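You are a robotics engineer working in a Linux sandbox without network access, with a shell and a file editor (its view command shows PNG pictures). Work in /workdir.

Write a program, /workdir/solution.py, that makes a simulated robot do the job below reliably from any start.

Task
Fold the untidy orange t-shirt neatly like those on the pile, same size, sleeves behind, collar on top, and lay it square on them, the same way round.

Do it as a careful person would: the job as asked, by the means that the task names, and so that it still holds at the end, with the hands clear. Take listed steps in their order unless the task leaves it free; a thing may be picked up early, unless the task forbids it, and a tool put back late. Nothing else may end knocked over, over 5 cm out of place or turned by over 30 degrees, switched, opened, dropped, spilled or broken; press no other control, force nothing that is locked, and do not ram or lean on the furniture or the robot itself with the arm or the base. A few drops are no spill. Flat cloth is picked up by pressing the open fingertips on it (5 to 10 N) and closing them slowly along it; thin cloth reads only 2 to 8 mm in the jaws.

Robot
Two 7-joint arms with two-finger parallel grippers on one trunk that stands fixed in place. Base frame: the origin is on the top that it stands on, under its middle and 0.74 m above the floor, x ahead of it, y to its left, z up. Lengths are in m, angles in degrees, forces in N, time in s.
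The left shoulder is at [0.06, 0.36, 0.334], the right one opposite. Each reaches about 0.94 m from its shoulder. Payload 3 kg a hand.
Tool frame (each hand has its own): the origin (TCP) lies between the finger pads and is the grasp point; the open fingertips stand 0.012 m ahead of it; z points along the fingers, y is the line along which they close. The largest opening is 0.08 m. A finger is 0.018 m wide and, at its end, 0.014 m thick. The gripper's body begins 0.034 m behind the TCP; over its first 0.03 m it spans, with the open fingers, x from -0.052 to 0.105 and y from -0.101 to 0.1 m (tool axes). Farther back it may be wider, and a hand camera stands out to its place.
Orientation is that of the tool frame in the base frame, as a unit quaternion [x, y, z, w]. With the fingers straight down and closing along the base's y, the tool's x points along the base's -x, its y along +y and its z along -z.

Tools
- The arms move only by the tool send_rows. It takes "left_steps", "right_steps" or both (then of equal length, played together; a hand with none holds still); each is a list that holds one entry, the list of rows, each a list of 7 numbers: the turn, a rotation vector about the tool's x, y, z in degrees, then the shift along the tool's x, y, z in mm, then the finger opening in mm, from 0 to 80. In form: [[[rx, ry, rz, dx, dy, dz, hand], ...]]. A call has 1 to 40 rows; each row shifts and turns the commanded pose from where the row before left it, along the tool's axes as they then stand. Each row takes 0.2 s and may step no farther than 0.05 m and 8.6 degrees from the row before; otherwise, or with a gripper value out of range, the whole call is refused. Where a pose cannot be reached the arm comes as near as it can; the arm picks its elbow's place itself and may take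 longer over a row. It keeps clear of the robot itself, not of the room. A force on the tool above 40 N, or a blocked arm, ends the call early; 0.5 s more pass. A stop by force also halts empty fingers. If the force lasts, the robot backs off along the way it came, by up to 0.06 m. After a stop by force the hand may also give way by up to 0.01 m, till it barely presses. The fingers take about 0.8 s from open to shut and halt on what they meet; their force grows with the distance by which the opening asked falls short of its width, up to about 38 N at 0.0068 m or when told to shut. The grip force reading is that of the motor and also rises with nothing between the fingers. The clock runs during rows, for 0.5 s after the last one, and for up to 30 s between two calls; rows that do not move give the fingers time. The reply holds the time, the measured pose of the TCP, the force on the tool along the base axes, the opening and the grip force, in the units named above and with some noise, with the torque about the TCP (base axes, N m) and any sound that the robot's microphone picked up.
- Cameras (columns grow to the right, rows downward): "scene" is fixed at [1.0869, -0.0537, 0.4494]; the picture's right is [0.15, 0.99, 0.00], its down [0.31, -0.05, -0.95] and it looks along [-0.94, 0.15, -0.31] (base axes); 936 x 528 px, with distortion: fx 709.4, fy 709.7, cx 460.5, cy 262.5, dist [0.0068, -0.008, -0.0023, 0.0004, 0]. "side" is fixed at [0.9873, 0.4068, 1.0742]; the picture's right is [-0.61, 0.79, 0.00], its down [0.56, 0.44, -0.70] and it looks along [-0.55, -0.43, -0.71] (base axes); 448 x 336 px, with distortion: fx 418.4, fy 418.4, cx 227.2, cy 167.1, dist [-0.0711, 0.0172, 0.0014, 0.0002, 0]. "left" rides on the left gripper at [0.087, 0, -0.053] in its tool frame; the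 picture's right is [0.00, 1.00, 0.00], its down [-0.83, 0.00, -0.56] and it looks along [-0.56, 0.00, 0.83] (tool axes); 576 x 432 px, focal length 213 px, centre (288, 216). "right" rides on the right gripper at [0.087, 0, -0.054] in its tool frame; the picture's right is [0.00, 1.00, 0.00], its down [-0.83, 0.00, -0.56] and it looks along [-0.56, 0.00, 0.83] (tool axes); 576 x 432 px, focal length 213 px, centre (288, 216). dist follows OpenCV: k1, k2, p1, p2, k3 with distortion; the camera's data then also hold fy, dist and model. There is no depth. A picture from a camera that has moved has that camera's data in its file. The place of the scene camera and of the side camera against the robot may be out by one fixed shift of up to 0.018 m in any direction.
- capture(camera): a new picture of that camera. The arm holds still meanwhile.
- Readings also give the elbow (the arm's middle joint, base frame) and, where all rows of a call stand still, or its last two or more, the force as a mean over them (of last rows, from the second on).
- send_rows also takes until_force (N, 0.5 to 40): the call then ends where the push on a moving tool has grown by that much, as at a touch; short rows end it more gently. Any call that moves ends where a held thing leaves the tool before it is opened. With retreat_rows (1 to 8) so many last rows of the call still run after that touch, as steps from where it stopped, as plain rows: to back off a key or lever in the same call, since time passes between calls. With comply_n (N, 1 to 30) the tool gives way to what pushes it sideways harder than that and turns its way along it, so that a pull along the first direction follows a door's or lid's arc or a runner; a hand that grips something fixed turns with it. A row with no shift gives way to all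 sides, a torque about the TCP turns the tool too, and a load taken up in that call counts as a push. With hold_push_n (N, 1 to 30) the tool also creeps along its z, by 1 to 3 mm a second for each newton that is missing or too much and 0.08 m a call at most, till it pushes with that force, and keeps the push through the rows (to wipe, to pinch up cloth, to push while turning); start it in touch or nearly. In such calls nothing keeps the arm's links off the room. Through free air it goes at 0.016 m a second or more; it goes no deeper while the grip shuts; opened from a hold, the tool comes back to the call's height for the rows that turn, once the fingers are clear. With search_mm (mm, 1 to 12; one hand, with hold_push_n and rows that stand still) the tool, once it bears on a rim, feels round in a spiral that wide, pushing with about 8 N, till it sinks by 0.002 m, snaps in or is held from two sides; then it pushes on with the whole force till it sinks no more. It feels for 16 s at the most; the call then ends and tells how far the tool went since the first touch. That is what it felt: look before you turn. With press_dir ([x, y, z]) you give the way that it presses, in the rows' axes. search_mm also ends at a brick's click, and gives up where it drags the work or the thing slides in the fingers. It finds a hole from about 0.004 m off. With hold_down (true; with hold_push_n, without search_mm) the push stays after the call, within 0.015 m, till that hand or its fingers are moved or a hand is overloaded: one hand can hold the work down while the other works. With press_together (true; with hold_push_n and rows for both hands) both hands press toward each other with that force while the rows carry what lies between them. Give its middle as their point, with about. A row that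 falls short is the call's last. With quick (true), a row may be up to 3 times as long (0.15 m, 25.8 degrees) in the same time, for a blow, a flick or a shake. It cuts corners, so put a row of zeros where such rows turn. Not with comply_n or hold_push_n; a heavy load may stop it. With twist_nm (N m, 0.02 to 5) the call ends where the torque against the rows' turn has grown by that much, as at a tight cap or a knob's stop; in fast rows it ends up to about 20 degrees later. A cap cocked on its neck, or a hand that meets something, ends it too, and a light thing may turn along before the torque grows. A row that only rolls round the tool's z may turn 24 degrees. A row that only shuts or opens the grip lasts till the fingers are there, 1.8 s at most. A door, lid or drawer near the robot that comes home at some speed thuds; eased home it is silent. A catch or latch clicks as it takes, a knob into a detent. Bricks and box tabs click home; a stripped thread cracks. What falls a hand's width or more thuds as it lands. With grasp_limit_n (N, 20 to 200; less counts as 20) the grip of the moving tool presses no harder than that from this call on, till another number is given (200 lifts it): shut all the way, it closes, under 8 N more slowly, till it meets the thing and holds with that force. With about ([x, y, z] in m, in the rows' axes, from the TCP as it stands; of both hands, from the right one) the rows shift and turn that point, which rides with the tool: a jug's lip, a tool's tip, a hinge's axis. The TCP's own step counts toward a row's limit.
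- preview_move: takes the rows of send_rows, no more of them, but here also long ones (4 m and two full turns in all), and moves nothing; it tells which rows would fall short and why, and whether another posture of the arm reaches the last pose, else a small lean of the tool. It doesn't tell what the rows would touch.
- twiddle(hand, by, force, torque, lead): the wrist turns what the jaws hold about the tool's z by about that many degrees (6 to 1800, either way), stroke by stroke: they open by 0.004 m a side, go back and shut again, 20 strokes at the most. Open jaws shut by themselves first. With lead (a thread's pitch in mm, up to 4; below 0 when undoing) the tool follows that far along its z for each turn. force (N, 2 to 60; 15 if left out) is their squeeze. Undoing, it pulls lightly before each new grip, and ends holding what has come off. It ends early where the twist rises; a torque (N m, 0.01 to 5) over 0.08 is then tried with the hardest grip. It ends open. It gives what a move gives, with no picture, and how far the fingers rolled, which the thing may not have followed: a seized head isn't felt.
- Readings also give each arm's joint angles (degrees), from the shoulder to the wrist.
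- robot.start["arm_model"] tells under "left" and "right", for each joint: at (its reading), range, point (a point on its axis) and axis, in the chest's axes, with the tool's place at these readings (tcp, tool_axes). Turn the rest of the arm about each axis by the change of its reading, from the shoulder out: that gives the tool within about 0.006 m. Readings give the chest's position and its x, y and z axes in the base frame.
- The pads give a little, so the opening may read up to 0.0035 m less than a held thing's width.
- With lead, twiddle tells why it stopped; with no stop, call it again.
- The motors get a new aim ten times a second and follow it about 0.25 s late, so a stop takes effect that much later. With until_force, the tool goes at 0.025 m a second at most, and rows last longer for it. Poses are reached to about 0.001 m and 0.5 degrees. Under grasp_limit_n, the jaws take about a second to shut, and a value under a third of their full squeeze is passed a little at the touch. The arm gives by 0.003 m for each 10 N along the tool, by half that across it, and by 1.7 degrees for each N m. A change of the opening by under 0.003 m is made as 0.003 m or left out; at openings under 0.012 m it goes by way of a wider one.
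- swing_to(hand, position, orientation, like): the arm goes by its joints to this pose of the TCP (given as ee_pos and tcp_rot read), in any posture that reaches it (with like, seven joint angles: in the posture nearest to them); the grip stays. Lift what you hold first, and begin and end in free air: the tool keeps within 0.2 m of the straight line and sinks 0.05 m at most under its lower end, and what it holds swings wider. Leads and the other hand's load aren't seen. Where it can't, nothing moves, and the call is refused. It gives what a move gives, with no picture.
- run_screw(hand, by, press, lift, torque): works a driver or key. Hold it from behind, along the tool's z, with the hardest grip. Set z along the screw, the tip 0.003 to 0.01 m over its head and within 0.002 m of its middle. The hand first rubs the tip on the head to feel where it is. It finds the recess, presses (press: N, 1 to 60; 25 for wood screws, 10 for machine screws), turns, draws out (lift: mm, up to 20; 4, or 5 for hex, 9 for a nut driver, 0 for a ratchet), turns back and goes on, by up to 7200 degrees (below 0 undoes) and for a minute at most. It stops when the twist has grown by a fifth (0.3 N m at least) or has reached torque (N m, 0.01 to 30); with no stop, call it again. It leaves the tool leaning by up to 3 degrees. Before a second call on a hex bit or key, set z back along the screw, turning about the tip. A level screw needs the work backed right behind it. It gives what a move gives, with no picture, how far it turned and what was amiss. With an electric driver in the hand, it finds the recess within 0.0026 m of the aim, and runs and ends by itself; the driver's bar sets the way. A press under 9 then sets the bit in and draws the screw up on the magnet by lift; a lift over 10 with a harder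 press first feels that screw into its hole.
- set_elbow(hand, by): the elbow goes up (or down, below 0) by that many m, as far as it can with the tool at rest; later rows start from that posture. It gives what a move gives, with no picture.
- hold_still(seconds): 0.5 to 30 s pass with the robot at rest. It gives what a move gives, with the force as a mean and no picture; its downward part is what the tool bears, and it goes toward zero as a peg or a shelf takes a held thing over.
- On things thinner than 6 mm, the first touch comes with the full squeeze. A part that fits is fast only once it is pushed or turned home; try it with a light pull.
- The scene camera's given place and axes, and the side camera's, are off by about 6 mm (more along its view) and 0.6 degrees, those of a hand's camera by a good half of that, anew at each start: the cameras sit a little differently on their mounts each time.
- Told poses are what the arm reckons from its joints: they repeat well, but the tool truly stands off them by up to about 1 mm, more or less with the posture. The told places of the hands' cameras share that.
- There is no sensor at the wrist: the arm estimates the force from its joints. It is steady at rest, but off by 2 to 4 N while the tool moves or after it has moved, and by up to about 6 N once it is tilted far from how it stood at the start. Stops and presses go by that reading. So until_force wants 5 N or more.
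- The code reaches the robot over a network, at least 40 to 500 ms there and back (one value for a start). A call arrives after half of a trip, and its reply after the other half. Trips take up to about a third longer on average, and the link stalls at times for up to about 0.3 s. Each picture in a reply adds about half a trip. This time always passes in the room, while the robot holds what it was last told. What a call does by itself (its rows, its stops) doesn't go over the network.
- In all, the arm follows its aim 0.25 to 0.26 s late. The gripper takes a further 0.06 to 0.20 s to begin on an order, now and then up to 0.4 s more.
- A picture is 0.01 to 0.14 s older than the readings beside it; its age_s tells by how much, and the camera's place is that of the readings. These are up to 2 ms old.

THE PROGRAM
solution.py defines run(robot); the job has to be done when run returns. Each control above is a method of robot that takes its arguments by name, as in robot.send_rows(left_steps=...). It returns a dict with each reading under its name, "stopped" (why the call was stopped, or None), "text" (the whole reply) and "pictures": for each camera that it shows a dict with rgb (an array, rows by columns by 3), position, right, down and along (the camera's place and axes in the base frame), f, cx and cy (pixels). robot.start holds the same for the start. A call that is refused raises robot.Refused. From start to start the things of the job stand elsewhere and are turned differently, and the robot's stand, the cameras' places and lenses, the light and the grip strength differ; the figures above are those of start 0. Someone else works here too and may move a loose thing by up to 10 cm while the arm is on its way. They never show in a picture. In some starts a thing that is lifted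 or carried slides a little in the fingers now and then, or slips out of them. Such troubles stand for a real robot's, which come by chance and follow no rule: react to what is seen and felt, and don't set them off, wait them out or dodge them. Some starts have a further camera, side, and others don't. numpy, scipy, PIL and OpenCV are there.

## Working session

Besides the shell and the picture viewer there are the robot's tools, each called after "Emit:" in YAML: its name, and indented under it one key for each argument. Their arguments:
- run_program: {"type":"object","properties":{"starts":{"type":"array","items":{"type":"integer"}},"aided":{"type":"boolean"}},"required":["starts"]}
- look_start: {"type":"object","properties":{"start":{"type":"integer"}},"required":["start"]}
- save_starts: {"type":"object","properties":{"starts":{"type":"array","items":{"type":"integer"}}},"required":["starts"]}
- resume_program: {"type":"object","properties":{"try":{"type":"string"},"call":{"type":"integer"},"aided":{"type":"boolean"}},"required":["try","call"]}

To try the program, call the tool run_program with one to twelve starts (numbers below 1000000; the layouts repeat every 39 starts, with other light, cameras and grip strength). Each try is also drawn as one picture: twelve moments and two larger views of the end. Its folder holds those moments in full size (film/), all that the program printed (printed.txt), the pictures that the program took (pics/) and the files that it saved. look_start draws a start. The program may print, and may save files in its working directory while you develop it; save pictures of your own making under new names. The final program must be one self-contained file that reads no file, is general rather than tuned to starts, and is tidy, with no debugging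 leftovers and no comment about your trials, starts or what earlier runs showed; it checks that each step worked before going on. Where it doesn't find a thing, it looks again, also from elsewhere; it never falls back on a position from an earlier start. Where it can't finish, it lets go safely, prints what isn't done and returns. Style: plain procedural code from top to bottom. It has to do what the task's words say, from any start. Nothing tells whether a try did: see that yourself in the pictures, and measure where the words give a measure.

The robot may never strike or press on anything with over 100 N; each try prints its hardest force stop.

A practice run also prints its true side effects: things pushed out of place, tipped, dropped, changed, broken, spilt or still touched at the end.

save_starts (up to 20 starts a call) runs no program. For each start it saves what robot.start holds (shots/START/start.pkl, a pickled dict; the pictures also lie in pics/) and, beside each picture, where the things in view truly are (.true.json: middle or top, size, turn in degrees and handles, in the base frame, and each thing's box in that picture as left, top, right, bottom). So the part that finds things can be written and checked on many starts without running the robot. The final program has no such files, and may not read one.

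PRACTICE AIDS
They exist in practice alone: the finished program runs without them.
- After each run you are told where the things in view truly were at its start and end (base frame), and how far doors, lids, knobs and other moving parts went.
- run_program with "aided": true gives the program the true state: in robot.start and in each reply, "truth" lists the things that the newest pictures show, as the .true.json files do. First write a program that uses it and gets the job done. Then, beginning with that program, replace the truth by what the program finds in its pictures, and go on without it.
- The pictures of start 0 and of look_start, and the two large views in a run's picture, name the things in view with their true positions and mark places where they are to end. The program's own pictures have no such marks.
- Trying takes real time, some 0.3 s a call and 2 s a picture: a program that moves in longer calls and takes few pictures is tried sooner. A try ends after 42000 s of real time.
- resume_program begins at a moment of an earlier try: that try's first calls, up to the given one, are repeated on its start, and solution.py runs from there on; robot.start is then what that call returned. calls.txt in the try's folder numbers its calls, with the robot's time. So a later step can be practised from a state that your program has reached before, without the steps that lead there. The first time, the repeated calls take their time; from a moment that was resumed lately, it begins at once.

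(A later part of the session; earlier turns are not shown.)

```bash
cd /workdir; cat dev/var.py; echo ------; cat dev/build.sh; echo ------; cat dev/dbg.py; echo ------; cat dev/dbg2.py; echo -----; cat dev/s.py; echo ----; cat dev/u.py
```

```text
AIR = 0.0
V = {}
BASE = dict(narrow=0.135, h1=(-0.002, 44, 0.002), stroke=[(0.006, 0.003, 50), (0.004, 0.002, 50)], side=(0.008, 36, 0.0012, 0.8, 0), turn=30, cuff_s=0.0, hem_s=0.04, bend=(0.004, 0.004), less=-0.002,
            halve=(0.012, 40, 0.002, 0.02), crease=0.044, last=(0.014, 45, 0.003, -5), half=0.068, taut=0.002, pitch=(-6, -12, -8, -32), lay=(50, 0.222, 0.204, 0.017, 0.04, 30), open=36)
VARIANTS = {16: dict(lay=(65, 0.222, 0.204, 0.017, 0.04, 30)), 21: dict(narrow=0.125, lay=(65, 0.222, 0.204, 0.017, 0.04, 30)), 18: {}, 22: {},
    3: dict(last=(0.012, 40, 0.002, -5), h1=(-0.004, 44, 0.002)), 9: dict(last=(0.016, 50, 0.003, -5), lay=(50, 0.228, 0.204, 0.023, 0.04, 30)),
    23: dict(half=0.075, taut=0.004, cuff_s=0.004), 30: dict(lay=(50, 0.232, 0.19, 0.017, 0.04, 30), h1=(-0.002, 44, 0.004)), 33: dict(lay=(50, 0.222, 0.204, 0.017, 0.03, 30), open=26, turn=20),
    37: dict(lay=(50, 0.232, 0.204, 0.017, 0.04, 40), crease=0.054), 10: dict(crease=0.054, h1=(-0.004, 40, 0.003), taut=0.005), 28: dict(half=0.072, last=(0.010, 40, 0.002, -10))}
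#EXP
BASE["exp"]="h1test"
VARIANTS={0: {'t': (0, 14.5, 13.5, 26, 4.5, 1, 0)}, 1: {'t': (0, 7.5, 20.5, 26, 4.5, 1, 0)}, 3: {'t': (0, 14.5, 20.5, 26, 4.5, 1, 0)}, 4: {'t': (0, 7.5, 13.5, 26, 4.5, 1, 0)}, 10: {'t': (30, 16.5, 13.5, 27, 4.5, 1, 0)}, 11: {'t': (30, 9.5, 20.5, 27, 4.5, 1, 0)}, 12: {'t': (30, 16.5, 20.5, 27, 4.5, 1, 0)}, 14: {'t': (30, 9.5, 13.5, 27, 4.5, 1, 0)}, 15: {'t': (50, 18.5, 12.5, 28, 4.5, 1, 0)}, 30: {'t': (50, 11.5, 19.5, 28, 4.5, 1, 0)}, 33: {'t': (50, 18.5, 19.5, 28, 4.5, 1, 0)}, 34: {'t': (50, 11.5, 12.5, 28, 4.5, 1, 0)}}
------
#!/bin/bash
# build.sh [AIR]: debug build
cd /workdir; cat dev/main.py dev/dbg.py dev/dbg2.py dev/var.py > solution.py
[ -n "$1" ] && sed -i "s/^AIR = 0.0/AIR = $1/" solution.py
python3 -m py_compile solution.py
------


import time, traceback
T0 = time.time()
IDS = {(1.087, -0.054, 0.449): 0, (1.07, 0.198, 0.515): 1, (0.454, -0.746, 0.447): 2, (1.061, 0.203, 0.492): 3, (1.099, 0.13, 0.483): 4, (0.654, 0.608, 0.406): 5, (1.128, 0.169, 0.398): 6, (0.334, -0.695, 0.411): 7, (0.995, 0.177, 0.41): 8, (0.375, -0.685, 0.467): 9, (1.108, 0.113, 0.344): 10, (0.765, -0.584, 0.347): 11, (0.685, -0.498, 0.451): 12, (0.404, 0.777, 0.455): 13, (0.683, -0.506, 0.436): 14, (1.164, 0.057, 0.323): 15, (1.055, 0.408, 0.391): 16, (0.832, -0.551, 0.449): 17, (1.005, -0.449, 0.383): 18, (1.146, -0.076, 0.365): 19, (1.068, 0.459, 0.301): 20, (0.727, -0.429, 0.399): 21, (0.996, -0.461, 0.423): 22, (0.394, -0.738, 0.517): 23, (0.974, 0.38, 0.291): 24, (1.065, -0.272, 0.496): 25, (0.98, -0.327, 0.295): 26, (1.1, 0.16, 0.457): 27, (0.412, 0.815, 0.37): 28, (1.062, 0.256, 0.314): 29, (0.967, 0.367, 0.464): 30, (0.776, -0.586, 0.299): 31, (1.181, -0.037, 0.323): 32, (0.839, -0.503, 0.525): 33, (0.32, 0.783, 0.357): 34, (0.333, -0.725, 0.37): 35, (1.155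, 0.112, 0.332): 36, (0.526, -0.688, 0.357): 37, (1.073, 0.416, 0.304): 38, (1.05, 0.252, 0.424): 39}


def log(*a):
    with open("log.txt", "a") as f:
        f.write(" ".join(str(np.round(x, 4).tolist()) if isinstance(x, (np.ndarray, float)) else str(x) for x in a) + "\n")


def show(tag="", hands=("left", "right")):
    r = state["reply"]
    log("#", tag, "t=%.1f real=%.0f" % (r["clock"], time.time() - T0), r["stopped"] or "")
    for h in hands:
        log("   ", h[0], r[h + "_ee_pos"], "e", np.round(1000 * (measured(h)[0] - state["aim"][h][0]), 1), "F", r[h + "_ft_force"], "w", r[h + "_width"], r[h + "_grip_force"], [round(a) for a in r[h + "_joint angles"]])
    extra = [l for l in r["text"].split("\n") if not l.startswith(("clock", "left_", "right_", "chest", "left joints", "right joints", "stops so"))]
    if extra:
        log("    text:", extra)


def snap(cam, tag=""):
    r = state["robot"].capture(camera=cam)
    state["shots"] = state.get("shots", 0) + 1
    p = r["pictures"][cam]
    name = "s%02d_%s_%s" % (state["shots"], tag, cam)
    cv2.imwrite(name + ".png", p["rgb"][:, :, ::-1])
    import json
    json.dump({k: np.asarray(v).tolist() for k, v in p.items() if k != "rgb"} | {"truth": r.get("truth")}, open(name + ".json", "w"))
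    for t in r.get("truth", []):
        if t["name"] == "orange t-shirt":
            t = {k: v for k, v in t.items() if k not in ("name", "box", "boxes", "corners")}
            if t != state.get("told"):
                log("    truth", t)
            state["told"] = t
    state["truth"] = r.get("truth")
    return p


def start_id(robot):
    p = robot.start["pictures"].get("scene") or robot.capture(camera="scene")["pictures"]["scene"]
    return IDS.get(tuple(np.round(p["position"], 3).tolist()))


def truth(name="orange t-shirt"):
    return max((t for t in state["truth"] if t["name"] == name), key=lambda t: t["centre"][2])
------


def choose(robot):
    k = start_id(robot)
    V.update(BASE); V.update(VARIANTS.get(k, {}))
    log(k, V)


def profile(c, frame):
    s, t = local(frame, c)
    return [[int(1000 * f(t[np.abs(s - x) < 0.006])) for f in (np.min, np.max)] for x in np.arange(0.02, s.max() - 0.01, 0.05)]


def check_hem(g1, g2):
    if state.get("truth"):
        c = np.array(truth()["own_corners"])[:, :2]
        u = unit(c[1] - c[0]); n = np.array([u[1], -u[0]])
        log("hem error u,n", np.round(1000 * np.array([[(g - w) @ u, (g - w) @ n] for g, w in ((g1, c[0] + 0.015 * u + 0.014 * n), (g2, c[1] - 0.014 * u + 0.005 * n))]), 1))


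def air_outline(outline):
    tag = state["tag"]; x0 = (0.145 if state["edge"] > 0.5 else V["narrow"]) - 0.033; f = state["strip"] / 2 if "strip" in state else 0.09
    half = [[0, 0.16], [0.26, 0.158], [0.243, 0.193], [0.33, 0.25], [0.40, 0.13], [0.44, 0.055], [0.425, 0]]
    cut = [[0, f], [0.42, f], [0.44, 0.055], [0.425, 0]]
    short = [[0.215, f], [0.42, f], [0.44, 0.055], [0.425, 0]]
    if tag == "untidy": return outline, True
    l, r = {"flat": (half, half), "foldedright": (half, cut), "foldedleft": (cut, cut), "packet": (short, short)}[tag]
    fr = np.array([x0 + 0.033, 0]), unit([0.44 - x0 - 0.033, state["lane"]])
    poly = np.array([at(fr, s - 0.033, t) for s, t in l + [[s, -t] for s, t in r[::-1]] + l[:1]])
    return np.vstack([np.linspace(a, b, int(np.linalg.norm(b - a) / 0.001) + 1, endpoint=False) for a, b in zip(poly, poly[1:])]), False


def finale(picture):
    pile = state["pile"]
    for z in (pile["top"] + 0.02,):
        found = pile_in(picture, z)
        if found:
            s, t = local(pile["frame"], found[0])
            log("final", z, "s", s.min(), s.max() - pile["length"], "t", t.min() + pile["width"] / 2, t.max() - pile["width"] / 2, "mark", np.array(local(pile["frame"], found[1])))
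    if not AIR:
        snap("scene", "done")
        x, y = pile["middle"]
        for tag, p, r in (("front", [x + 0.30, y, 0.20], down(0, 34, 60)), ("inner", [x, y - 0.27, 0.20], down(-90, 34, 0, -55))):
            try:
                go(left=[([p[0], p[1], 0.32], r, 80), (p - r.apply(CAMERA), r, 80)]); snap("left", tag); go(left=[([p[0], p[1], 0.32], r, 80)])
            except Trouble: pass


def only():
    for step in V["only"]:
        if step == "spread": spread()
        if step == "stack": stack()
        if step == "left": state["tag"] = "foldedright"; fold_side("left", "right", see_half(), see_half)
        if step == "grid": grid()


def grid():
    state["tag"] = "untidy"
    hem = hem_of_untidy(see_shirt(0.008, 0.36)[0])
    corner, tip = at(hem, BODY - 0.019, -0.007), at(hem, 0.008, -0.004)
    a = heading(leftward(hem[1]))
    go(right=[([0.42, -0.20, 0.22], down(a + 60), 44)], left=[([0.40, 0.25, 0.22], down((a - 90) * 0.7, 15), 40)])
    log("a", a, "from shoulder", heading(tip - shoulder("left")[:2]), np.linalg.norm(tip - shoulder("left")[:2]))
    for back in (0, 10, 18):
        for turn in (-30, -20, -10, 0, 10, 20):
            row = []
            for tilt in (26, 32, 38, 44, 50, 56):
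                grips = {"right": tips(corner, 0.002, down(a + 90, -back), 44), "left": tips(tip, 0.0018, down(a - 90 + turn, tilt), 40)}
                ways = {h: [(g[0] + [0.02, -0.02, 0.06], g[1], g[2]), raised(g, 0.022), raised(g, 0.005), g] for h, g in grips.items()}
                text = state["robot"].preview_move(**next(calls(0.048, ways))[1])["text"]
                import re
                ms = re.findall(r"(left|right) hand would fall short: row ([\d, ]+) \(row \d+: (.*?); short by ([\d.]+) m", text)
                row.append("+".join(h[0] + ("B" if "body" in w else "O" if "other" in w else "?") + str(int(1000 * float(d))) + "@" + r.split(",")[0] for h, r, w, d in ms) or ("ok" if "fall short" not in text else "x"))
            log("grid", back, turn, "".join("%-18s" % r for r in row))
    log("tilt by room", [next(t for t in range(60) if room("left", np.array([*tip, 0.016]), down(a - 90 + turn, t)) >= ROOM) for turn in (-30, -20, -10, 0, 10, 20)])


def h1test():
    kind, U, N, opening, height, sweep, tilt = V["t"]   # U, N: place where the jaws end up
    snap("scene", "before"); t0 = truth()
    c = np.array(t0["own_corners"])[:, :2]
    u = unit(c[1] - c[0]); n = np.array([u[1], -u[0]])
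    ang = np.radians(kind)                     # 0: close along n (hem side), 90: along u (seam side)
    inward = np.cos(ang) * n + np.sin(ang) * u
    yaw = heading(n) + 90 + kind
    end = c[0] + U / 1000 * u + N / 1000 * n
    shift = sweep * opening / 2000 * inward
    r = down(yaw, 0, *(tilt * inward))
    g = tips(end - shift, height / 1000, r, opening)
    go(right=[([0.42, -0.20, 0.2], down(yaw * 0.7), opening), raised(g, 0.07), raised(g, 0.022)])
    settle("right")
    go(step=[0.009, 0.0025], right=[raised(g, 0.005), g])
    show("down", ["right"]); snap("right", "down")
    f = state["reply"]["right_ft_force"][2]
    shares = (0.2, 0.4, 0.6, 0.8, 1, 1.2, 1.2) if sweep else (1,)
    go(right=[(g[0] + [*(shift * (q - 0.2 if sweep else 0)), 0], None, opening * max(0, 1 - q)) for q in shares])
    w0 = state["reply"]["right_width"]; snap("right", "shut")
    go(step=0.02, right=[([*(end + 0.02 * n), 0.06], None, 0)])
    w1 = state["reply"]["right_width"]; snap("right", "low"); snap("scene", "low")
    go(step=0.03, right=[([*(end + 0.06 * n + 0.04 * u), 0.15], None, 0)])
    w2 = state["reply"]["right_width"]; snap("right", "high"); snap("scene", "high"); t1 = truth()
    d = np.array(t1["own_corners"][0]) - measured("right")[0]
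    log("result", V["t"], "F", f, "w", w0, w1, w2, "N", state["reply"]["right_grip_force"], "corner", np.round(1000 * np.array([d[:2] @ u, d[:2] @ n, d[2]])), "neck moved", round(1000 * np.linalg.norm(np.subtract(t1["neck"], t0["neck"]))),
        "sleeve z", t1["own_corners"][2][2], t1["own_corners"][3][2])
-----
# s.py RUN starts regex cols width [ortho x0 x1 y0 y1 z]  -> v/a.png
import sys;sys.path.insert(0,'/workdir/dev')
from u import *
import re
run,starts,pat,cols,w=sys.argv[1],sys.argv[2],sys.argv[3],int(sys.argv[4]),int(sys.argv[5])
b=list(map(float,sys.argv[6:]))
ds=sorted(glob.glob(f'/workdir/runs/{run}_*'),key=lambda s:int(re.search(r'start(\d+)',s).group(1)))
ims=[]
for d in ds:
    k=re.search(r'start(\d+)',d).group(1)
    if starts!='-' and k not in starts.split(','): continue
    for f in sorted(glob.glob(d+'/s[0-9]*.png')):
        n=os.path.basename(f)[:-4]
        if not re.search(pat,n): continue
        if len(b)==5: im=ortho(load(f),b[4],b[0:2],b[2:4],(b[3]-b[2])/w)
        elif len(b)==4:
            p=load(f); c=project(p,np.array(b[:3])); r=p['f']*b[3]/((np.array(b[:3])-p['position'])@p['along']); s=w/(2*r)
            im=cv2.warpAffine(p['rgb'][:,:,::-1],np.array([[s,0,w/2-s*c[0]],[0,s,w*3/8-s*c[1]]]),(w,w*3//4),flags=cv2.INTER_CUBIC)
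        else:
            im=cv2.imread(f); im=cv2.resize(im,(w,w*im.shape[0]//im.shape[1]),interpolation=cv2.INTER_AREA)
        cv2.putText(im,k+' '+n[1:],(25,30),0,0.5,(0,255,0),1); ims.append(im)
sheet(ims,cols,'/workdir/v/a.png'); print(len(ims))
----
import json,cv2,numpy as np,glob,os,sys
def load(path):
    path=path.replace('.png','')
    d=json.load(open(path+'.json')); d={k:(np.array(v) if isinstance(v,list) else v) for k,v in d.items()}
    d['rgb']=cv2.imread(path+'.png')[:,:,::-1].copy(); return d
def project(p,P):
    d=P-p['position']; z=d@p['along']; z=np.where(z>1e-3,z,np.nan); x=d@p['right']/z; y=d@p['down']/z
    if 'dist' in p:
        k1,k2,p1,p2,k3=p['dist']; r=x*x+y*y; g=1+k1*r+k2*r*r
        x,y=x*g+2*p1*x*y+p2*(r+2*x*x),y*g+p1*(r+2*y*y)+2*p2*x*y
    return np.nan_to_num(np.stack([p['cx']+p['f']*x,p['cy']+p.get('fy',p['f'])*y],-1),nan=-99)
def ortho(p,z=0.005,x=(-0.05,0.65),y=(-0.45,0.6),res=0.001,grid=True):
    X,Y=np.meshgrid(np.arange(*x,res),np.arange(*y,res),indexing='ij')
    uv=project(p,np.stack([X,Y,X*0+z],-1)).astype(np.float32)-0.5
    im=cv2.remap(p['rgb'],uv[...,0],uv[...,1],cv2.INTER_CUBIC)[:,:,::-1].copy()
    if grid:
        for a in np.arange(np.ceil(x[0]*10),x[1]*10)/10:
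            cv2.putText(im,'%.1f'%a,(0,int((a-x[0])/res)+4),0,0.4,(0,255,255),1)
            for b in np.arange(np.ceil(y[0]*10),y[1]*10)/10:
                cv2.drawMarker(im,(int(round((b-y[0])/res)),int(round((a-x[0])/res))),(255,255,0),cv2.MARKER_CROSS,6,1)
                cv2.putText(im,'%.1f'%b,(int((b-y[0])/res)-10,12),0,0.4,(0,255,255),1)
    return im
def sheet(ims,cols,out,w=None):
    if w: ims=[cv2.resize(i,(w,int(i.shape[0]*w/i.shape[1])),interpolation=cv2.INTER_AREA) for i in ims]
    H=max(i.shape[0] for i in ims);W=max(i.shape[1] for i in ims)
    rows=-(-len(ims)//cols); o=np.zeros((rows*H,cols*W,3),np.uint8)
    for k,i in enumerate(ims): o[k//cols*H:k//cols*H+i.shape[0],k%cols*W:k%cols*W+i.shape[1]]=i
    cv2.imwrite(out,o)
```

```bash
cd /workdir; sed -n 365,426p dev/main.py; ls runs | tail -30; ls keep
```

```text
    go(**{h: way[:reached][::-1] + [raised(start[h], 0.004)] for h, way in ways.items()})
    return False


# ---------------------------------------------------------------- the steps

def survey():
    """Finds the pile and the table's edge. The pile's print, seen from four sides, also trues the camera."""
    state["tag"] = "survey"  # DBG
    for _ in range(3):
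        first = over_pile(0.055)
        mark = pile_in(first, 0.055)[1]
        sights = []
        for picture in [first] + [look(mark[0] + dx, mark[1] + dy, yaw, lean) for dx, dy, yaw, lean in
                                  ((0.02, -0.02, 70, 0), (0.14, -0.04, 0, 25), (0, -0.16, -80, 0))]:
            found = pile_in(picture, 0.055)
            if found:
                place, axes = lens(picture, state["mount"])
                sights.append((picture, unit(axes @ ([*found[1], 0.055] - place))))

        def misses(x):
            errors = [x[:3] / 0.004, x[3:6] / 0.006]
            for picture, ray in sights:
                place, axes = lens(picture, x[:6])
                errors.append(np.cross(ray @ axes, x[6:] - place) / 0.0005)
            return np.concatenate(errors)

        fit = least_squares(misses, [0] * 6 + [*mark, 0.055], x_scale=0.001)
        log("mount", fit.x, fit.cost, len(sights))  # DBG
        if len(sights) >= 3 and fit.cost < 30:
            state["mount"] = fit.x[:6]
            state["pile"] = measure_pile(first, fit.x[8])
            state["edge"] = table_edge(first)
            state["lane"] = min(0.0, state["pile"]["middle"][1] - 0.405)
            log("edge", state["edge"], "lane", state["lane"])  # DBG
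            return
    raise Trouble("the pile could not be measured")


def hem_of_untidy(outline):
    """A frame along the hem, from the corner at the tip of the diagonal fold to the one that lies on the chest."""
    tip = outline[np.argmax(np.linalg.norm(outline - centre(outline), axis=1))]
    inward = unit(centre(outline) - tip)
    far = np.linalg.norm(outline - tip, axis=1)
    sides = [(sign * local((tip, inward), outline)[1] > 0) & (far > 0.04) for sign in (1, -1)]
    sides.sort(key=lambda side: np.sum(np.abs(local(line(outline[side & (far < 0.17)], inward), outline)[1]) < 0.005))
    seam, fold = line(outline[sides[0] & (far < 0.17)], inward), line(outline[sides[1] & (far < 0.33)], inward)
    corner = at(fold, -local(seam, fold[0])[1] / (fold[1] @ leftward(seam[1])), 0)
    hem = leftward(seam[1]) * np.sign(leftward(seam[1]) @ fold[1])
    log("untidy", area(outline), corner, heading(2 * (hem @ fold[1]) * fold[1] - hem), float(seam[1] @ fold[1]))  # DBG
    if not 0.2 < seam[1] @ fold[1] < 0.75 or np.linalg.norm(corner - tip) > 0.04:
        raise Trouble("the corners of the hem can't be made out")
    return corner, 2 * (hem @ fold[1]) * fold[1] - hem


def spread():
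    """Hangs the shirt by the corners of its hem and draws it face down over the table's edge."""
    state["tag"] = "untidy"  # DBG
    for attempt in range(4):
        hem = hem_of_untidy(see_shirt(0.008, 0.36)[0])
        shift, wide, low = V["h1"]
        corner, tip = at(hem, BODY - 0.019, -0.005 + shift), at(hem, 0.008, -0.004)
016_start28
016_start3
016_start30
016_start33
016_start37
016_start9
017_start0
017_start1
017_start10
017_start11
017_start12
017_start14
017_start15
017_start3
017_start30
017_start33
017_start34
017_start4
018_start0
018_start1
018_start10
018_start11
018_start12
018_start14
018_start15
018_start3
018_start30
018_start33
018_start34
018_start4
007_start0
007_start1
007_start10
007_start11
007_start12
007_start14
007_start15
007_start17
007_start22
007_start28
007_start34
007_start4
010_start0
010_start1
010_start13
010_start16
010_start2
010_start21
010_start22
010_start27
010_start30
010_start35
010_start38
010_start4
011_start13
011_start18
011_start19
011_start21
011_start24
011_start28
011_start3
011_start33
011_start5
011_start6
011_start8
011_start9
013_start0
013_start1
013_start13
013_start16
013_start18
013_start2
013_start21
013_start22
013_start27
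013_start35
013_start38
013_start4
016_start10
016_start16
016_start18
016_start21
016_start22
016_start23
016_start28
016_start3
016_start30
016_start33
016_start37
016_start9
main_013.py
sol_013.py
sol_016.py
```

View /workdir/start0/pics/000_side.png

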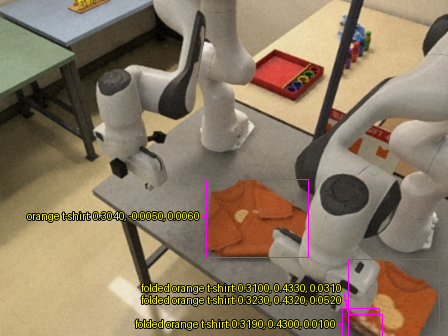

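```bash
cd /workdir; sed -n 335,368p dev/main.py; cat runs/016_start3/log.txt | cut -c1-260 | head -150
```

```text
        show("down", grips)  # DBG
        shut = {}
        for h, (p, _, opening) in grips.items():
            p = p + [0, 0, 0.0003 * max(0, state["reply"][h + "_ft_force"][2] - 9)]
            shares = (0.2, 0.4, 0.6, 0.8, 1, 1.2, 1.2) if np.any(sweep) else (1,)
            shut[h] = [(p + [*np.multiply(sweep, q - 0.2), 0], None, opening * max(0, 1 - q)) for q in shares]
        go(**shut)
        show("shut", grips)  # DBG
        if AIR: return True  # DBG
        if all(state["reply"][h + "_width"] >= least for h in grips):
            return True
    except Trouble as trouble:
        print("Pinching again:", trouble)
    log("PINCH FAILED")  # DBG
    let_go(grips, inward)
    return False


def fold_over(ways):
    """Carries pinched cloth along these ways; if a hand loses it, the cloth is laid back where it was."""
    start = {h: state["aim"][h] for h in ways}
    try:
        go(**ways)
        show("over", ways)  # DBG
        if holding(*ways):
            return True
    except Trouble as trouble:
        print("Laying the cloth back:", trouble)
    log("FOLD FAILED")  # DBG
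    reached = np.argmin([np.linalg.norm(pose[0] - measured("left")[0]) for pose in ways["left"]])
    go(**{h: way[:reached][::-1] + [raised(start[h], 0.004)] for h, way in ways.items()})
    return False


3 {'narrow': 0.135, 'h1': (-0.004, 44, 0.002), 'stroke': [(0.006, 0.003, 50), (0.004, 0.002, 50)], 'side': (0.008, 36, 0.0012, 0.8, 0), 'turn': 30, 'cuff_s': 0.0, 'hem_s': 0.04, 'bend': (0.004, 0.004), 'less': -0.002, 'halve': (0.012, 40, 0.002, 0.02), 'crease
    truth {'centre': [0.251, -0.003, 0.006], 'top_z': 0.021, 'own_corners': [[0.229, -0.061, 0.013], [0.176, 0.256, 0.013], [0.23, -0.023, 0.017], [0.333, -0.016, 0.021]], 'lies_open': 0.6, 'neck': [0.199, -0.183, 0.002]}
mount [0.0015, -0.0012, 0.0035, -0.0008, -0.0011, 0.001, 0.3642, 0.4311, 0.0557] 0.6752 4
pile [0.43, 0.4326] -179.7481 w 0.1784 l 0.2152 z 0.0557 mark [0.0663, 0.0014]
edge 0.527 lane 0.0
untidy 0.0864 [0.1859, 0.2522] -78.6598 0.4784
hem error u,n [[-0.1, -4.1], [0.5, 0.4]]
overlap 0.908
# down t=21.6 real=124 
    r [0.2371, -0.0439, 0.0164] e [0.8, 0.8, 2.4] F [0.5, -1.5, 9.3] w 0.0441 0.1 [54, 20, 2, 159, -21, 2, -25]
    l [0.1834, 0.2439, 0.0166] e [-0.2, 0.3, -0.2] F [2.3, -0.6, -0.8] w 0.0399 0.1 [19, 14, 21, 170, -27, 34, 10]
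# shut t=27.2 real=442 
    r [0.2365, -0.0427, 0.0165] e [0.2, 2.0, 2.4] F [2.2, -0.4, 5.5] w 0.0066 6.9 [54, 20, 2, 159, -21, 2, -25]
    l [0.1833, 0.2439, 0.0166] e [-0.3, 0.3, -0.2] F [2.3, -0.9, -0.6] w 0.0028 28.5 [19, 14, 21, 170, -27, 34, 10]
# laid t=39.0 real=834 
    l [0.1441, 0.147, 0.0245] e [-0.9, 0.5, 0.5] F [2.2, -0.7, 0.0] w 0.0028 27.8 [31, 11, 31, 170, 19, 20, -47]
    r [0.1454, -0.1467, 0.0241] e [0.4, -0.2, 0.1] F [3.6, -0.2, 1.8] w 0.0035 28.0 [37, 11, 26, 170, 23, 21, -50]
    truth {'centre': [0.341, -0.005, 0.004], 'top_z': 0.026, 'own_corners': [[0.115, -0.16, 0.011], [0.123, 0.156, 0.007], [0.45, 0.197, 0.026], [0.466, -0.18, 0.022]], 'lies_open': 0.94, 'neck': [0.539, -0.007, 0.0]}
flat [0.117, -0.0075] 0.0 w 0.313 l 0.436 False [0.354, 0.2095] [0.301, 0.2255]
# hold t=50.2 real=939 
    l [0.437, 0.0728, 0.0149] e [0.0, 0.3, 1.4] F [0.3, 0.8, 4.2] w 0.05 0.0 [18, 29, 15, 138, -28, 15, -33]
    r [0.4318, -0.118, 0.0191] e [-0.2, -0.5, -0.3] F [0.7, -0.3, 1.1] w 0.0497 0.0 [18, 26, 12, 140, -36, 25, -26]
# hold t=57.6 real=1034 
    l [0.4315, 0.1019, 0.0204] e [-0.5, -0.6, 1.0] F [-0.6, -0.2, -1.3] w 0.05 0.1 [19, 26, 14, 138, -36, 26, -25]
    r [0.4379, -0.0868, 0.0151] e [0.9, 0.7, 1.6] F [-0.1, 0.1, 4.1] w 0.0497 0.1 [25, 27, 8, 141, -18, 13, -41]
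    truth {'centre': [0.337, -0.008, 0.003], 'top_z': 0.017, 'own_corners': [[0.111, -0.161, 0.01], [0.121, 0.154, 0.008], [0.445, 0.242, 0.004], [0.446, -0.258, 0.007]], 'lies_open': 0.99, 'neck': [0.532, -0.008, 0.002]}
flat [0.1168, -0.0067] -1.25 w 0.3163 l 0.4283 False [0.3267, 0.2523] [0.3135, 0.2606]
side right seam 0.1576 cuff [0.3267, 0.2523] [0.1168, -0.0067] -1.25
overlap 0.9719
# down t=75.9 real=1141 
    r [0.4349, -0.2578, 0.017] e [0.7, 0.1, 0.9] F [-0.5, -1.4, 5.6] w 0.036 0.1 [6, 27, 7, 136, 5, 47, 9]
    l [0.1535, -0.1577, 0.0146] e [-0.1, -0.6, 1.4] F [-0.2, 2.8, 4.8] w 0.036 0.6 [58, 34, 18, 128, -28, 22, -81]
# shut t=78.2 real=1179 
    r [0.4353, -0.2411, 0.0171] e [0.7, -1.2, 1.0] F [1.2, -3.7, 4.2] w 0.0024 25.4 [7, 27, 8, 135, 6, 47, 10]
    l [0.1544, -0.1401, 0.0148] e [0.4, -1.0, 1.6] F [0.2, -3.7, 4.8] w 0.0024 23.3 [58, 32, 17, 132, -29, 20, -80]
# over t=81.3 real=1286 
    l [0.1566, -0.0599, 0.032] e [0.9, 0.4, -0.0] F [1.8, -0.2, 0.0] w 0.0024 24.1 [53, 22, 18, 147, -30, 14, -81]
    r [0.4405, 0.028, 0.0323] e [0.1, -0.2, 0.3] F [1.4, -1.3, 1.3] w 0.0024 25.1 [24, 40, 17, 109, 10, 56, 33]
    truth {'centre': [0.336, 0.018, 0.005], 'top_z': 0.025, 'own_corners': [[0.121, -0.051, 0.025], [0.118, 0.149, 0.008], [0.446, 0.233, 0.005], [0.435, 0.045, 0.022]], 'lies_open': 0.75, 'neck': [0.533, -0.015, 0.002]}
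half [0.118, 0.0195] 0.0 0.8285 w 0.247 rough 0.0012
side left seam 0.1582 cuff [0.3201, 0.2495] [0.1185, -0.0151] 0.8285
overlap 0.9181
# down t=101.1 real=1442 
    l [0.4322, 0.231, 0.0174] e [1.1, 0.1, 1.3] F [0.8, -0.4, 6.1] w 0.036 0.1 [8, 28, 11, 134, -13, 49, 2]
    r [0.1571, 0.135, 0.0146] e [0.8, -0.6, 1.4] F [0.0, -0.3, 4.8] w 0.0357 0.3 [58, 32, 17, 132, -28, 19, -81]
# shut t=107.9 real=1581 
    l [0.4329, 0.2127, 0.0174] e [1.5, -0.2, 1.3] F [2.7, 3.0, 7.3] w 0.0032 18.5 [9, 29, 12, 132, -12, 50, 3]
    r [0.1572, 0.1182, 0.0148] e [0.6, 0.6, 1.6] F [0.6, 2.8, 4.0] w 0.0032 28.2 [58, 30, 16, 136, -29, 17, -80]
# over t=111.0 real=1637 
    l [0.4359, -0.0498, 0.0313] e [0.7, -0.2, -0.7] F [2.5, -1.6, 1.2] w 0.0032 17.6 [27, 46, 20, 99, -7, 67, 20]
    r [0.1589, 0.037, 0.0324] e [1.2, -0.7, 0.4] F [-0.6, 0.2, 2.0] w 0.0032 27.9 [55, 20, 15, 151, -29, 11, -82]
    truth {'centre': [0.336, -0.013, 0.008], 'top_z': 0.034, 'own_corners': [[0.117, -0.043, 0.021], [0.116, 0.001, 0.013], [0.434, -0.076, 0.029], [0.434, 0.031, 0.021]], 'lies_open': 0.48, 'neck': [0.534, -0.015, 0.002]}
strip [0.1093, -0.0116] -0.75 w 0.1682 l 0.436 out 0.0046 [[-85, 87], [-85, 84], [-85, 85], [-84, 84], [-82, 83], [-81, 83], [-81, 81], [-80, 80], [-76, 80]]
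preview left hand would fall short: row 8 (row 8: the arm would meet the robot's body; short by 0.003 m and 0.0 degrees; no clear posture reaches the last pose from here; it does with the tool turned by [0.0, 15.0, 0.0] degrees about the base axes)
overlap 0.9659
# down t=127.4 real=1755 
    l [0.1225, 0.0521, 0.0186] e [0.3, -0.3, 2.0] F [1.1, -2.7, 5.2] w 0.0399 0.1 [48, 22, 37, 166, 43, -14, -52]
    r [0.1201, -0.0749, 0.0178] e [-0.4, 0.9, 1.2] F [-0.6, -0.8, 8.3] w 0.0399 0.0 [53, 19, 25, 172, 17, -14, -29]
# shut t=128.6 real=1831 
    l [0.1231, 0.0528, 0.0178] e [0.9, 0.4, 1.2] F [2.1, -2.9, 4.6] w 0.0024 28.6 [46, 23, 38, 166, 42, -14, -52]
    r [0.1199, -0.0747, 0.0175] e [-0.6, 1.1, 0.9] F [0.6, -0.4, 5.1] w 0.0028 28.4 [52, 19, 26, 172, 16, -14, -28]
# over t=134.0 real=2042 
    l [0.5047, 0.048, 0.0404] e [1.0, 0.6, -1.6] F [0.2, 0.8, -1.6] w 0.0024 28.1 [-6, 37, 34, 128, -70, 19, -4]
    r [0.5019, -0.079, 0.0405] e [-0.1, 1.8, -1.5] F [-1.2, -0.2, 1.5] w 0.0028 28.1 [18, 29, 8, 135, -44, 6, -22]
    truth {'centre': [0.419, -0.016, 0.014], 'top_z': 0.049, 'own_corners': [[0.547, -0.06, 0.004], [0.532, 0.018, 0.005], [0.424, -0.079, 0.019], [0.423, 0.034, 0.017]], 'lies_open': 0.25, 'neck': [0.52, -0.014, 0.002]}
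pile [0.4309, 0.4328] -179.584 w 0.1787 l 0.2163 z 0.0557 mark [0.0664, 0.0015]
packet [0.3262, -0.0158] -1.25 w 0.1685 l 0.2189 out 0.0097 [[-83, 82], [-84, 85], [-84, 84], [-81, 90]]
overlap 0.8812
# down t=151.5 real=2282 
    l [0.3399, 0.0517, 0.0189] e [0.2, -0.2, 1.1] F [-0.4, -0.4, 2.7] w 0.0403 0.0 [-5, 33, 38, 144, -86, 16, 20]
    r [0.3371, -0.0838, 0.0199] e [0.3, 0.3, 1.4] F [-0.1, 1.4, 3.9] w 0.0403 0.4 [16, 27, 33, 157, 38, -16, -82]
# shut t=152.8 real=2340 
    l [0.3393, 0.0514, 0.0204] e [-0.4, -0.5, 2.6] F [-1.5, -1.7, 6.3] w 0.0066 28.3 [-5, 33, 38, 144, -86, 16, 20]
    r [0.3372, -0.0838, 0.0204] e [0.4, 0.3, 1.9] F [-0.9, 0.9, 5.7] w 0.007 28.2 [16, 27, 33, 157, 38, -16, -82]
# above t=159.7 real=2550 
    l [0.2085, 0.5028, 0.3091] e [0.1, 1.6, -1.6] F [2.6, -3.1, 0.0] w 0.0059 27.9 [-134, 67, 117, 147, -32, 129, -63]
    r [0.2093, 0.3618, 0.3099] e [-0.1, 0.6, -0.8] F [1.2, 0.2, -0.3] w 0.0059 28.0 [40, 39, 37, 84, 35, 60, -28]
    truth {'centre': [0.2, 0.436, 0.219], 'top_z': 0.316, 'own_corners': [[0.219, 0.373, 0.093], [0.208, 0.485, 0.105], [0.199, 0.382, 0.187], [0.192, 0.497, 0.209]], 'lies_open': 0.1, 'neck': [0.187, 0.441, 0.113]}
# end t=164.3 real=2667 
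    l [0.4142, 0.5028, 0.094] e [0.8, 0.2, -1.7] F [0.6, -0.7, 0.4] w 0.0059 27.7 [-100, 72, 80, 132, -61, 94, -62]
    r [0.4147, 0.3633, 0.0941] e [0.3, 0.6, -1.6] F [-2.0, 0.0, 0.7] w 0.0056 27.9 [41, 65, 27, 65, 24, 46, -46]
    truth {'centre': [0.333, 0.437, 0.076], 'top_z': 0.097, 'own_corners': [[0.218, 0.368, 0.07], [0.224, 0.483, 0.068], [0.306, 0.382, 0.071], [0.316, 0.498, 0.086]], 'lies_open': 0.26, 'neck': [0.223, 0.444, 0.067]}
final 0.0757 s -0.0031 0.0019 t -0.0091 0.0022 mark [0.07, -0.01]
# STOP t=176.6 real=2736 
    l [0.5765, 0.4323, 0.3222] e [12.7, 0.3, 205.3] F [2.2, -1.9, 0.5] w 0.0794 0.0 [-12, 70, 30, 24, -30, 170, -2]
    r [0.4519, -0.399, 0.2821] e [1.9, 1.0, 2.1] F [2.2, -0.5, 1.2] w 0.0798 0.1 [9, -12, -13, 136, -4, 75, -2]
    text: ['left hand out of reach, approached as far as the arm can: row 7 (row 7: the arm is stretched; short by 0.018 m and 5.0 degrees)']
```

```bash
cd /workdir; python3 dev/s.py 013 - 'done_left' 4 380 0.1 0.55 0.15 0.7 0.08; ls runs/013_start0 runs/016_start3
```

```text
10
runs/013_start0:
calls.txt
film
film.png
log.txt
pics
printed.txt
s01_survey_left.json
s01_survey_left.png
s02_survey_left.json
s02_survey_left.png
s03_survey_left.json
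s03_survey_left.png
s04_survey_left.json
s04_survey_left.png
s05_untidy_left.json
s05_untidy_left.png
s06_untidy_left.json
s06_untidy_left.png
s07_flat_left.json
s07_flat_left.png
s08_flat_left.json
s08_flat_left.png
s09_sideright_left.json
s09_sideright_left.png
s10_foldedright_left.json
s10_foldedright_left.png
s11_sideleft_left.json
s11_sideleft_left.png
s12_foldedleft_left.json
s12_foldedleft_left.png
s13_halve_left.json
s13_halve_left.png
s14_pile_left.json
s14_pile_left.png
s15_packet_left.json
s15_packet_left.png
s16_last_left.json
s16_last_left.png
s17_above_scene.json
s17_above_scene.png
s18_done_left.json
s18_done_left.png
s19_done_scene.json
s19_done_scene.png
s20_inner_left.json
s20_inner_left.png
solution.py

runs/016_start3:
calls.txt
film
film.png
log.txt
pics
printed.txt
s01_survey_left.json
s01_survey_left.png
s02_survey_left.json
s02_survey_left.png
s03_survey_left.json
s03_survey_left.png
s04_survey_left.json
s04_survey_left.png
s05_untidy_left.json
s05_untidy_left.png
s06_untidy_left.json
s06_untidy_left.png
s07_flat_left.json
s07_flat_left.png
s08_flat_left.json
s08_flat_left.png
s09_sideright_left.json
s09_sideright_left.png
s10_foldedright_left.json
s10_foldedright_left.png
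s11_sideleft_left.json
s11_sideleft_left.png
s12_foldedleft_left.json
s12_foldedleft_left.png
s13_halve_left.json
s13_halve_left.png
s14_pile_left.json
s14_pile_left.png
s15_packet_left.json
s15_packet_left.png
s16_last_left.json
s16_last_left.png
s17_above_scene.json
s17_above_scene.png
s18_done_left.json
s18_done_left.png
s19_done_scene.json
s19_done_scene.png
s20_inner_left.json
s20_inner_left.png
solution.py
```

View /workdir/v/a.png

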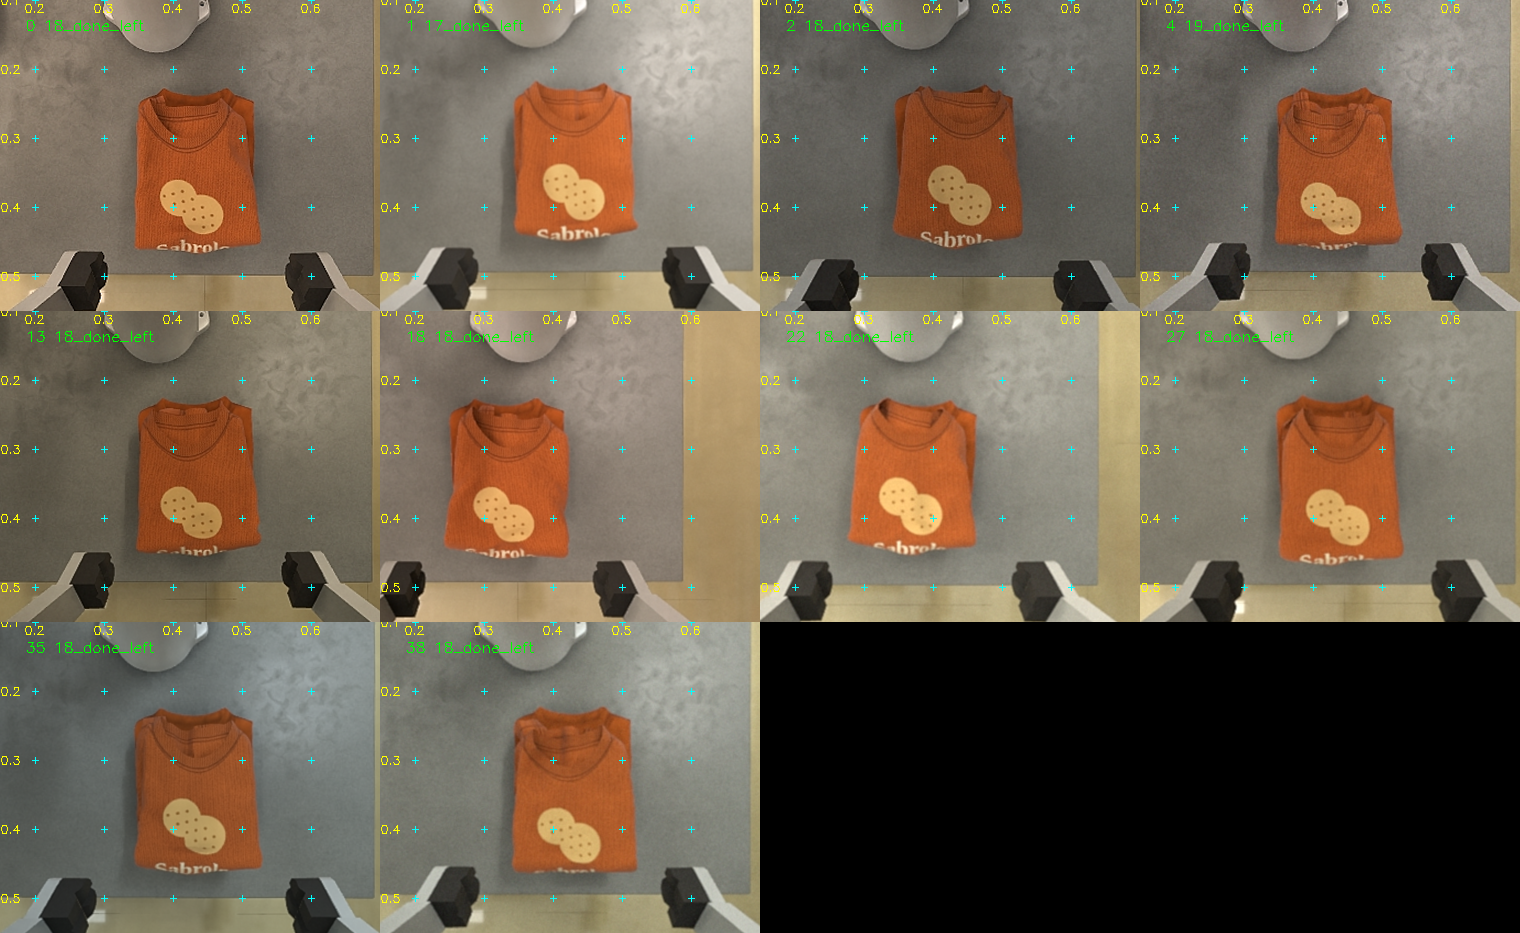

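```bash
cd /workdir; python3 dev/s.py 016 3,16,18 'foldedright|foldedleft|packet|done_left' 4 380 0.05 0.62 -0.25 0.62 0.01; cp v/a.png v/b.png;  python3 dev/s.py 016 3,16,18 'done_|inner|above' 4 420
```

```text
13
12
```

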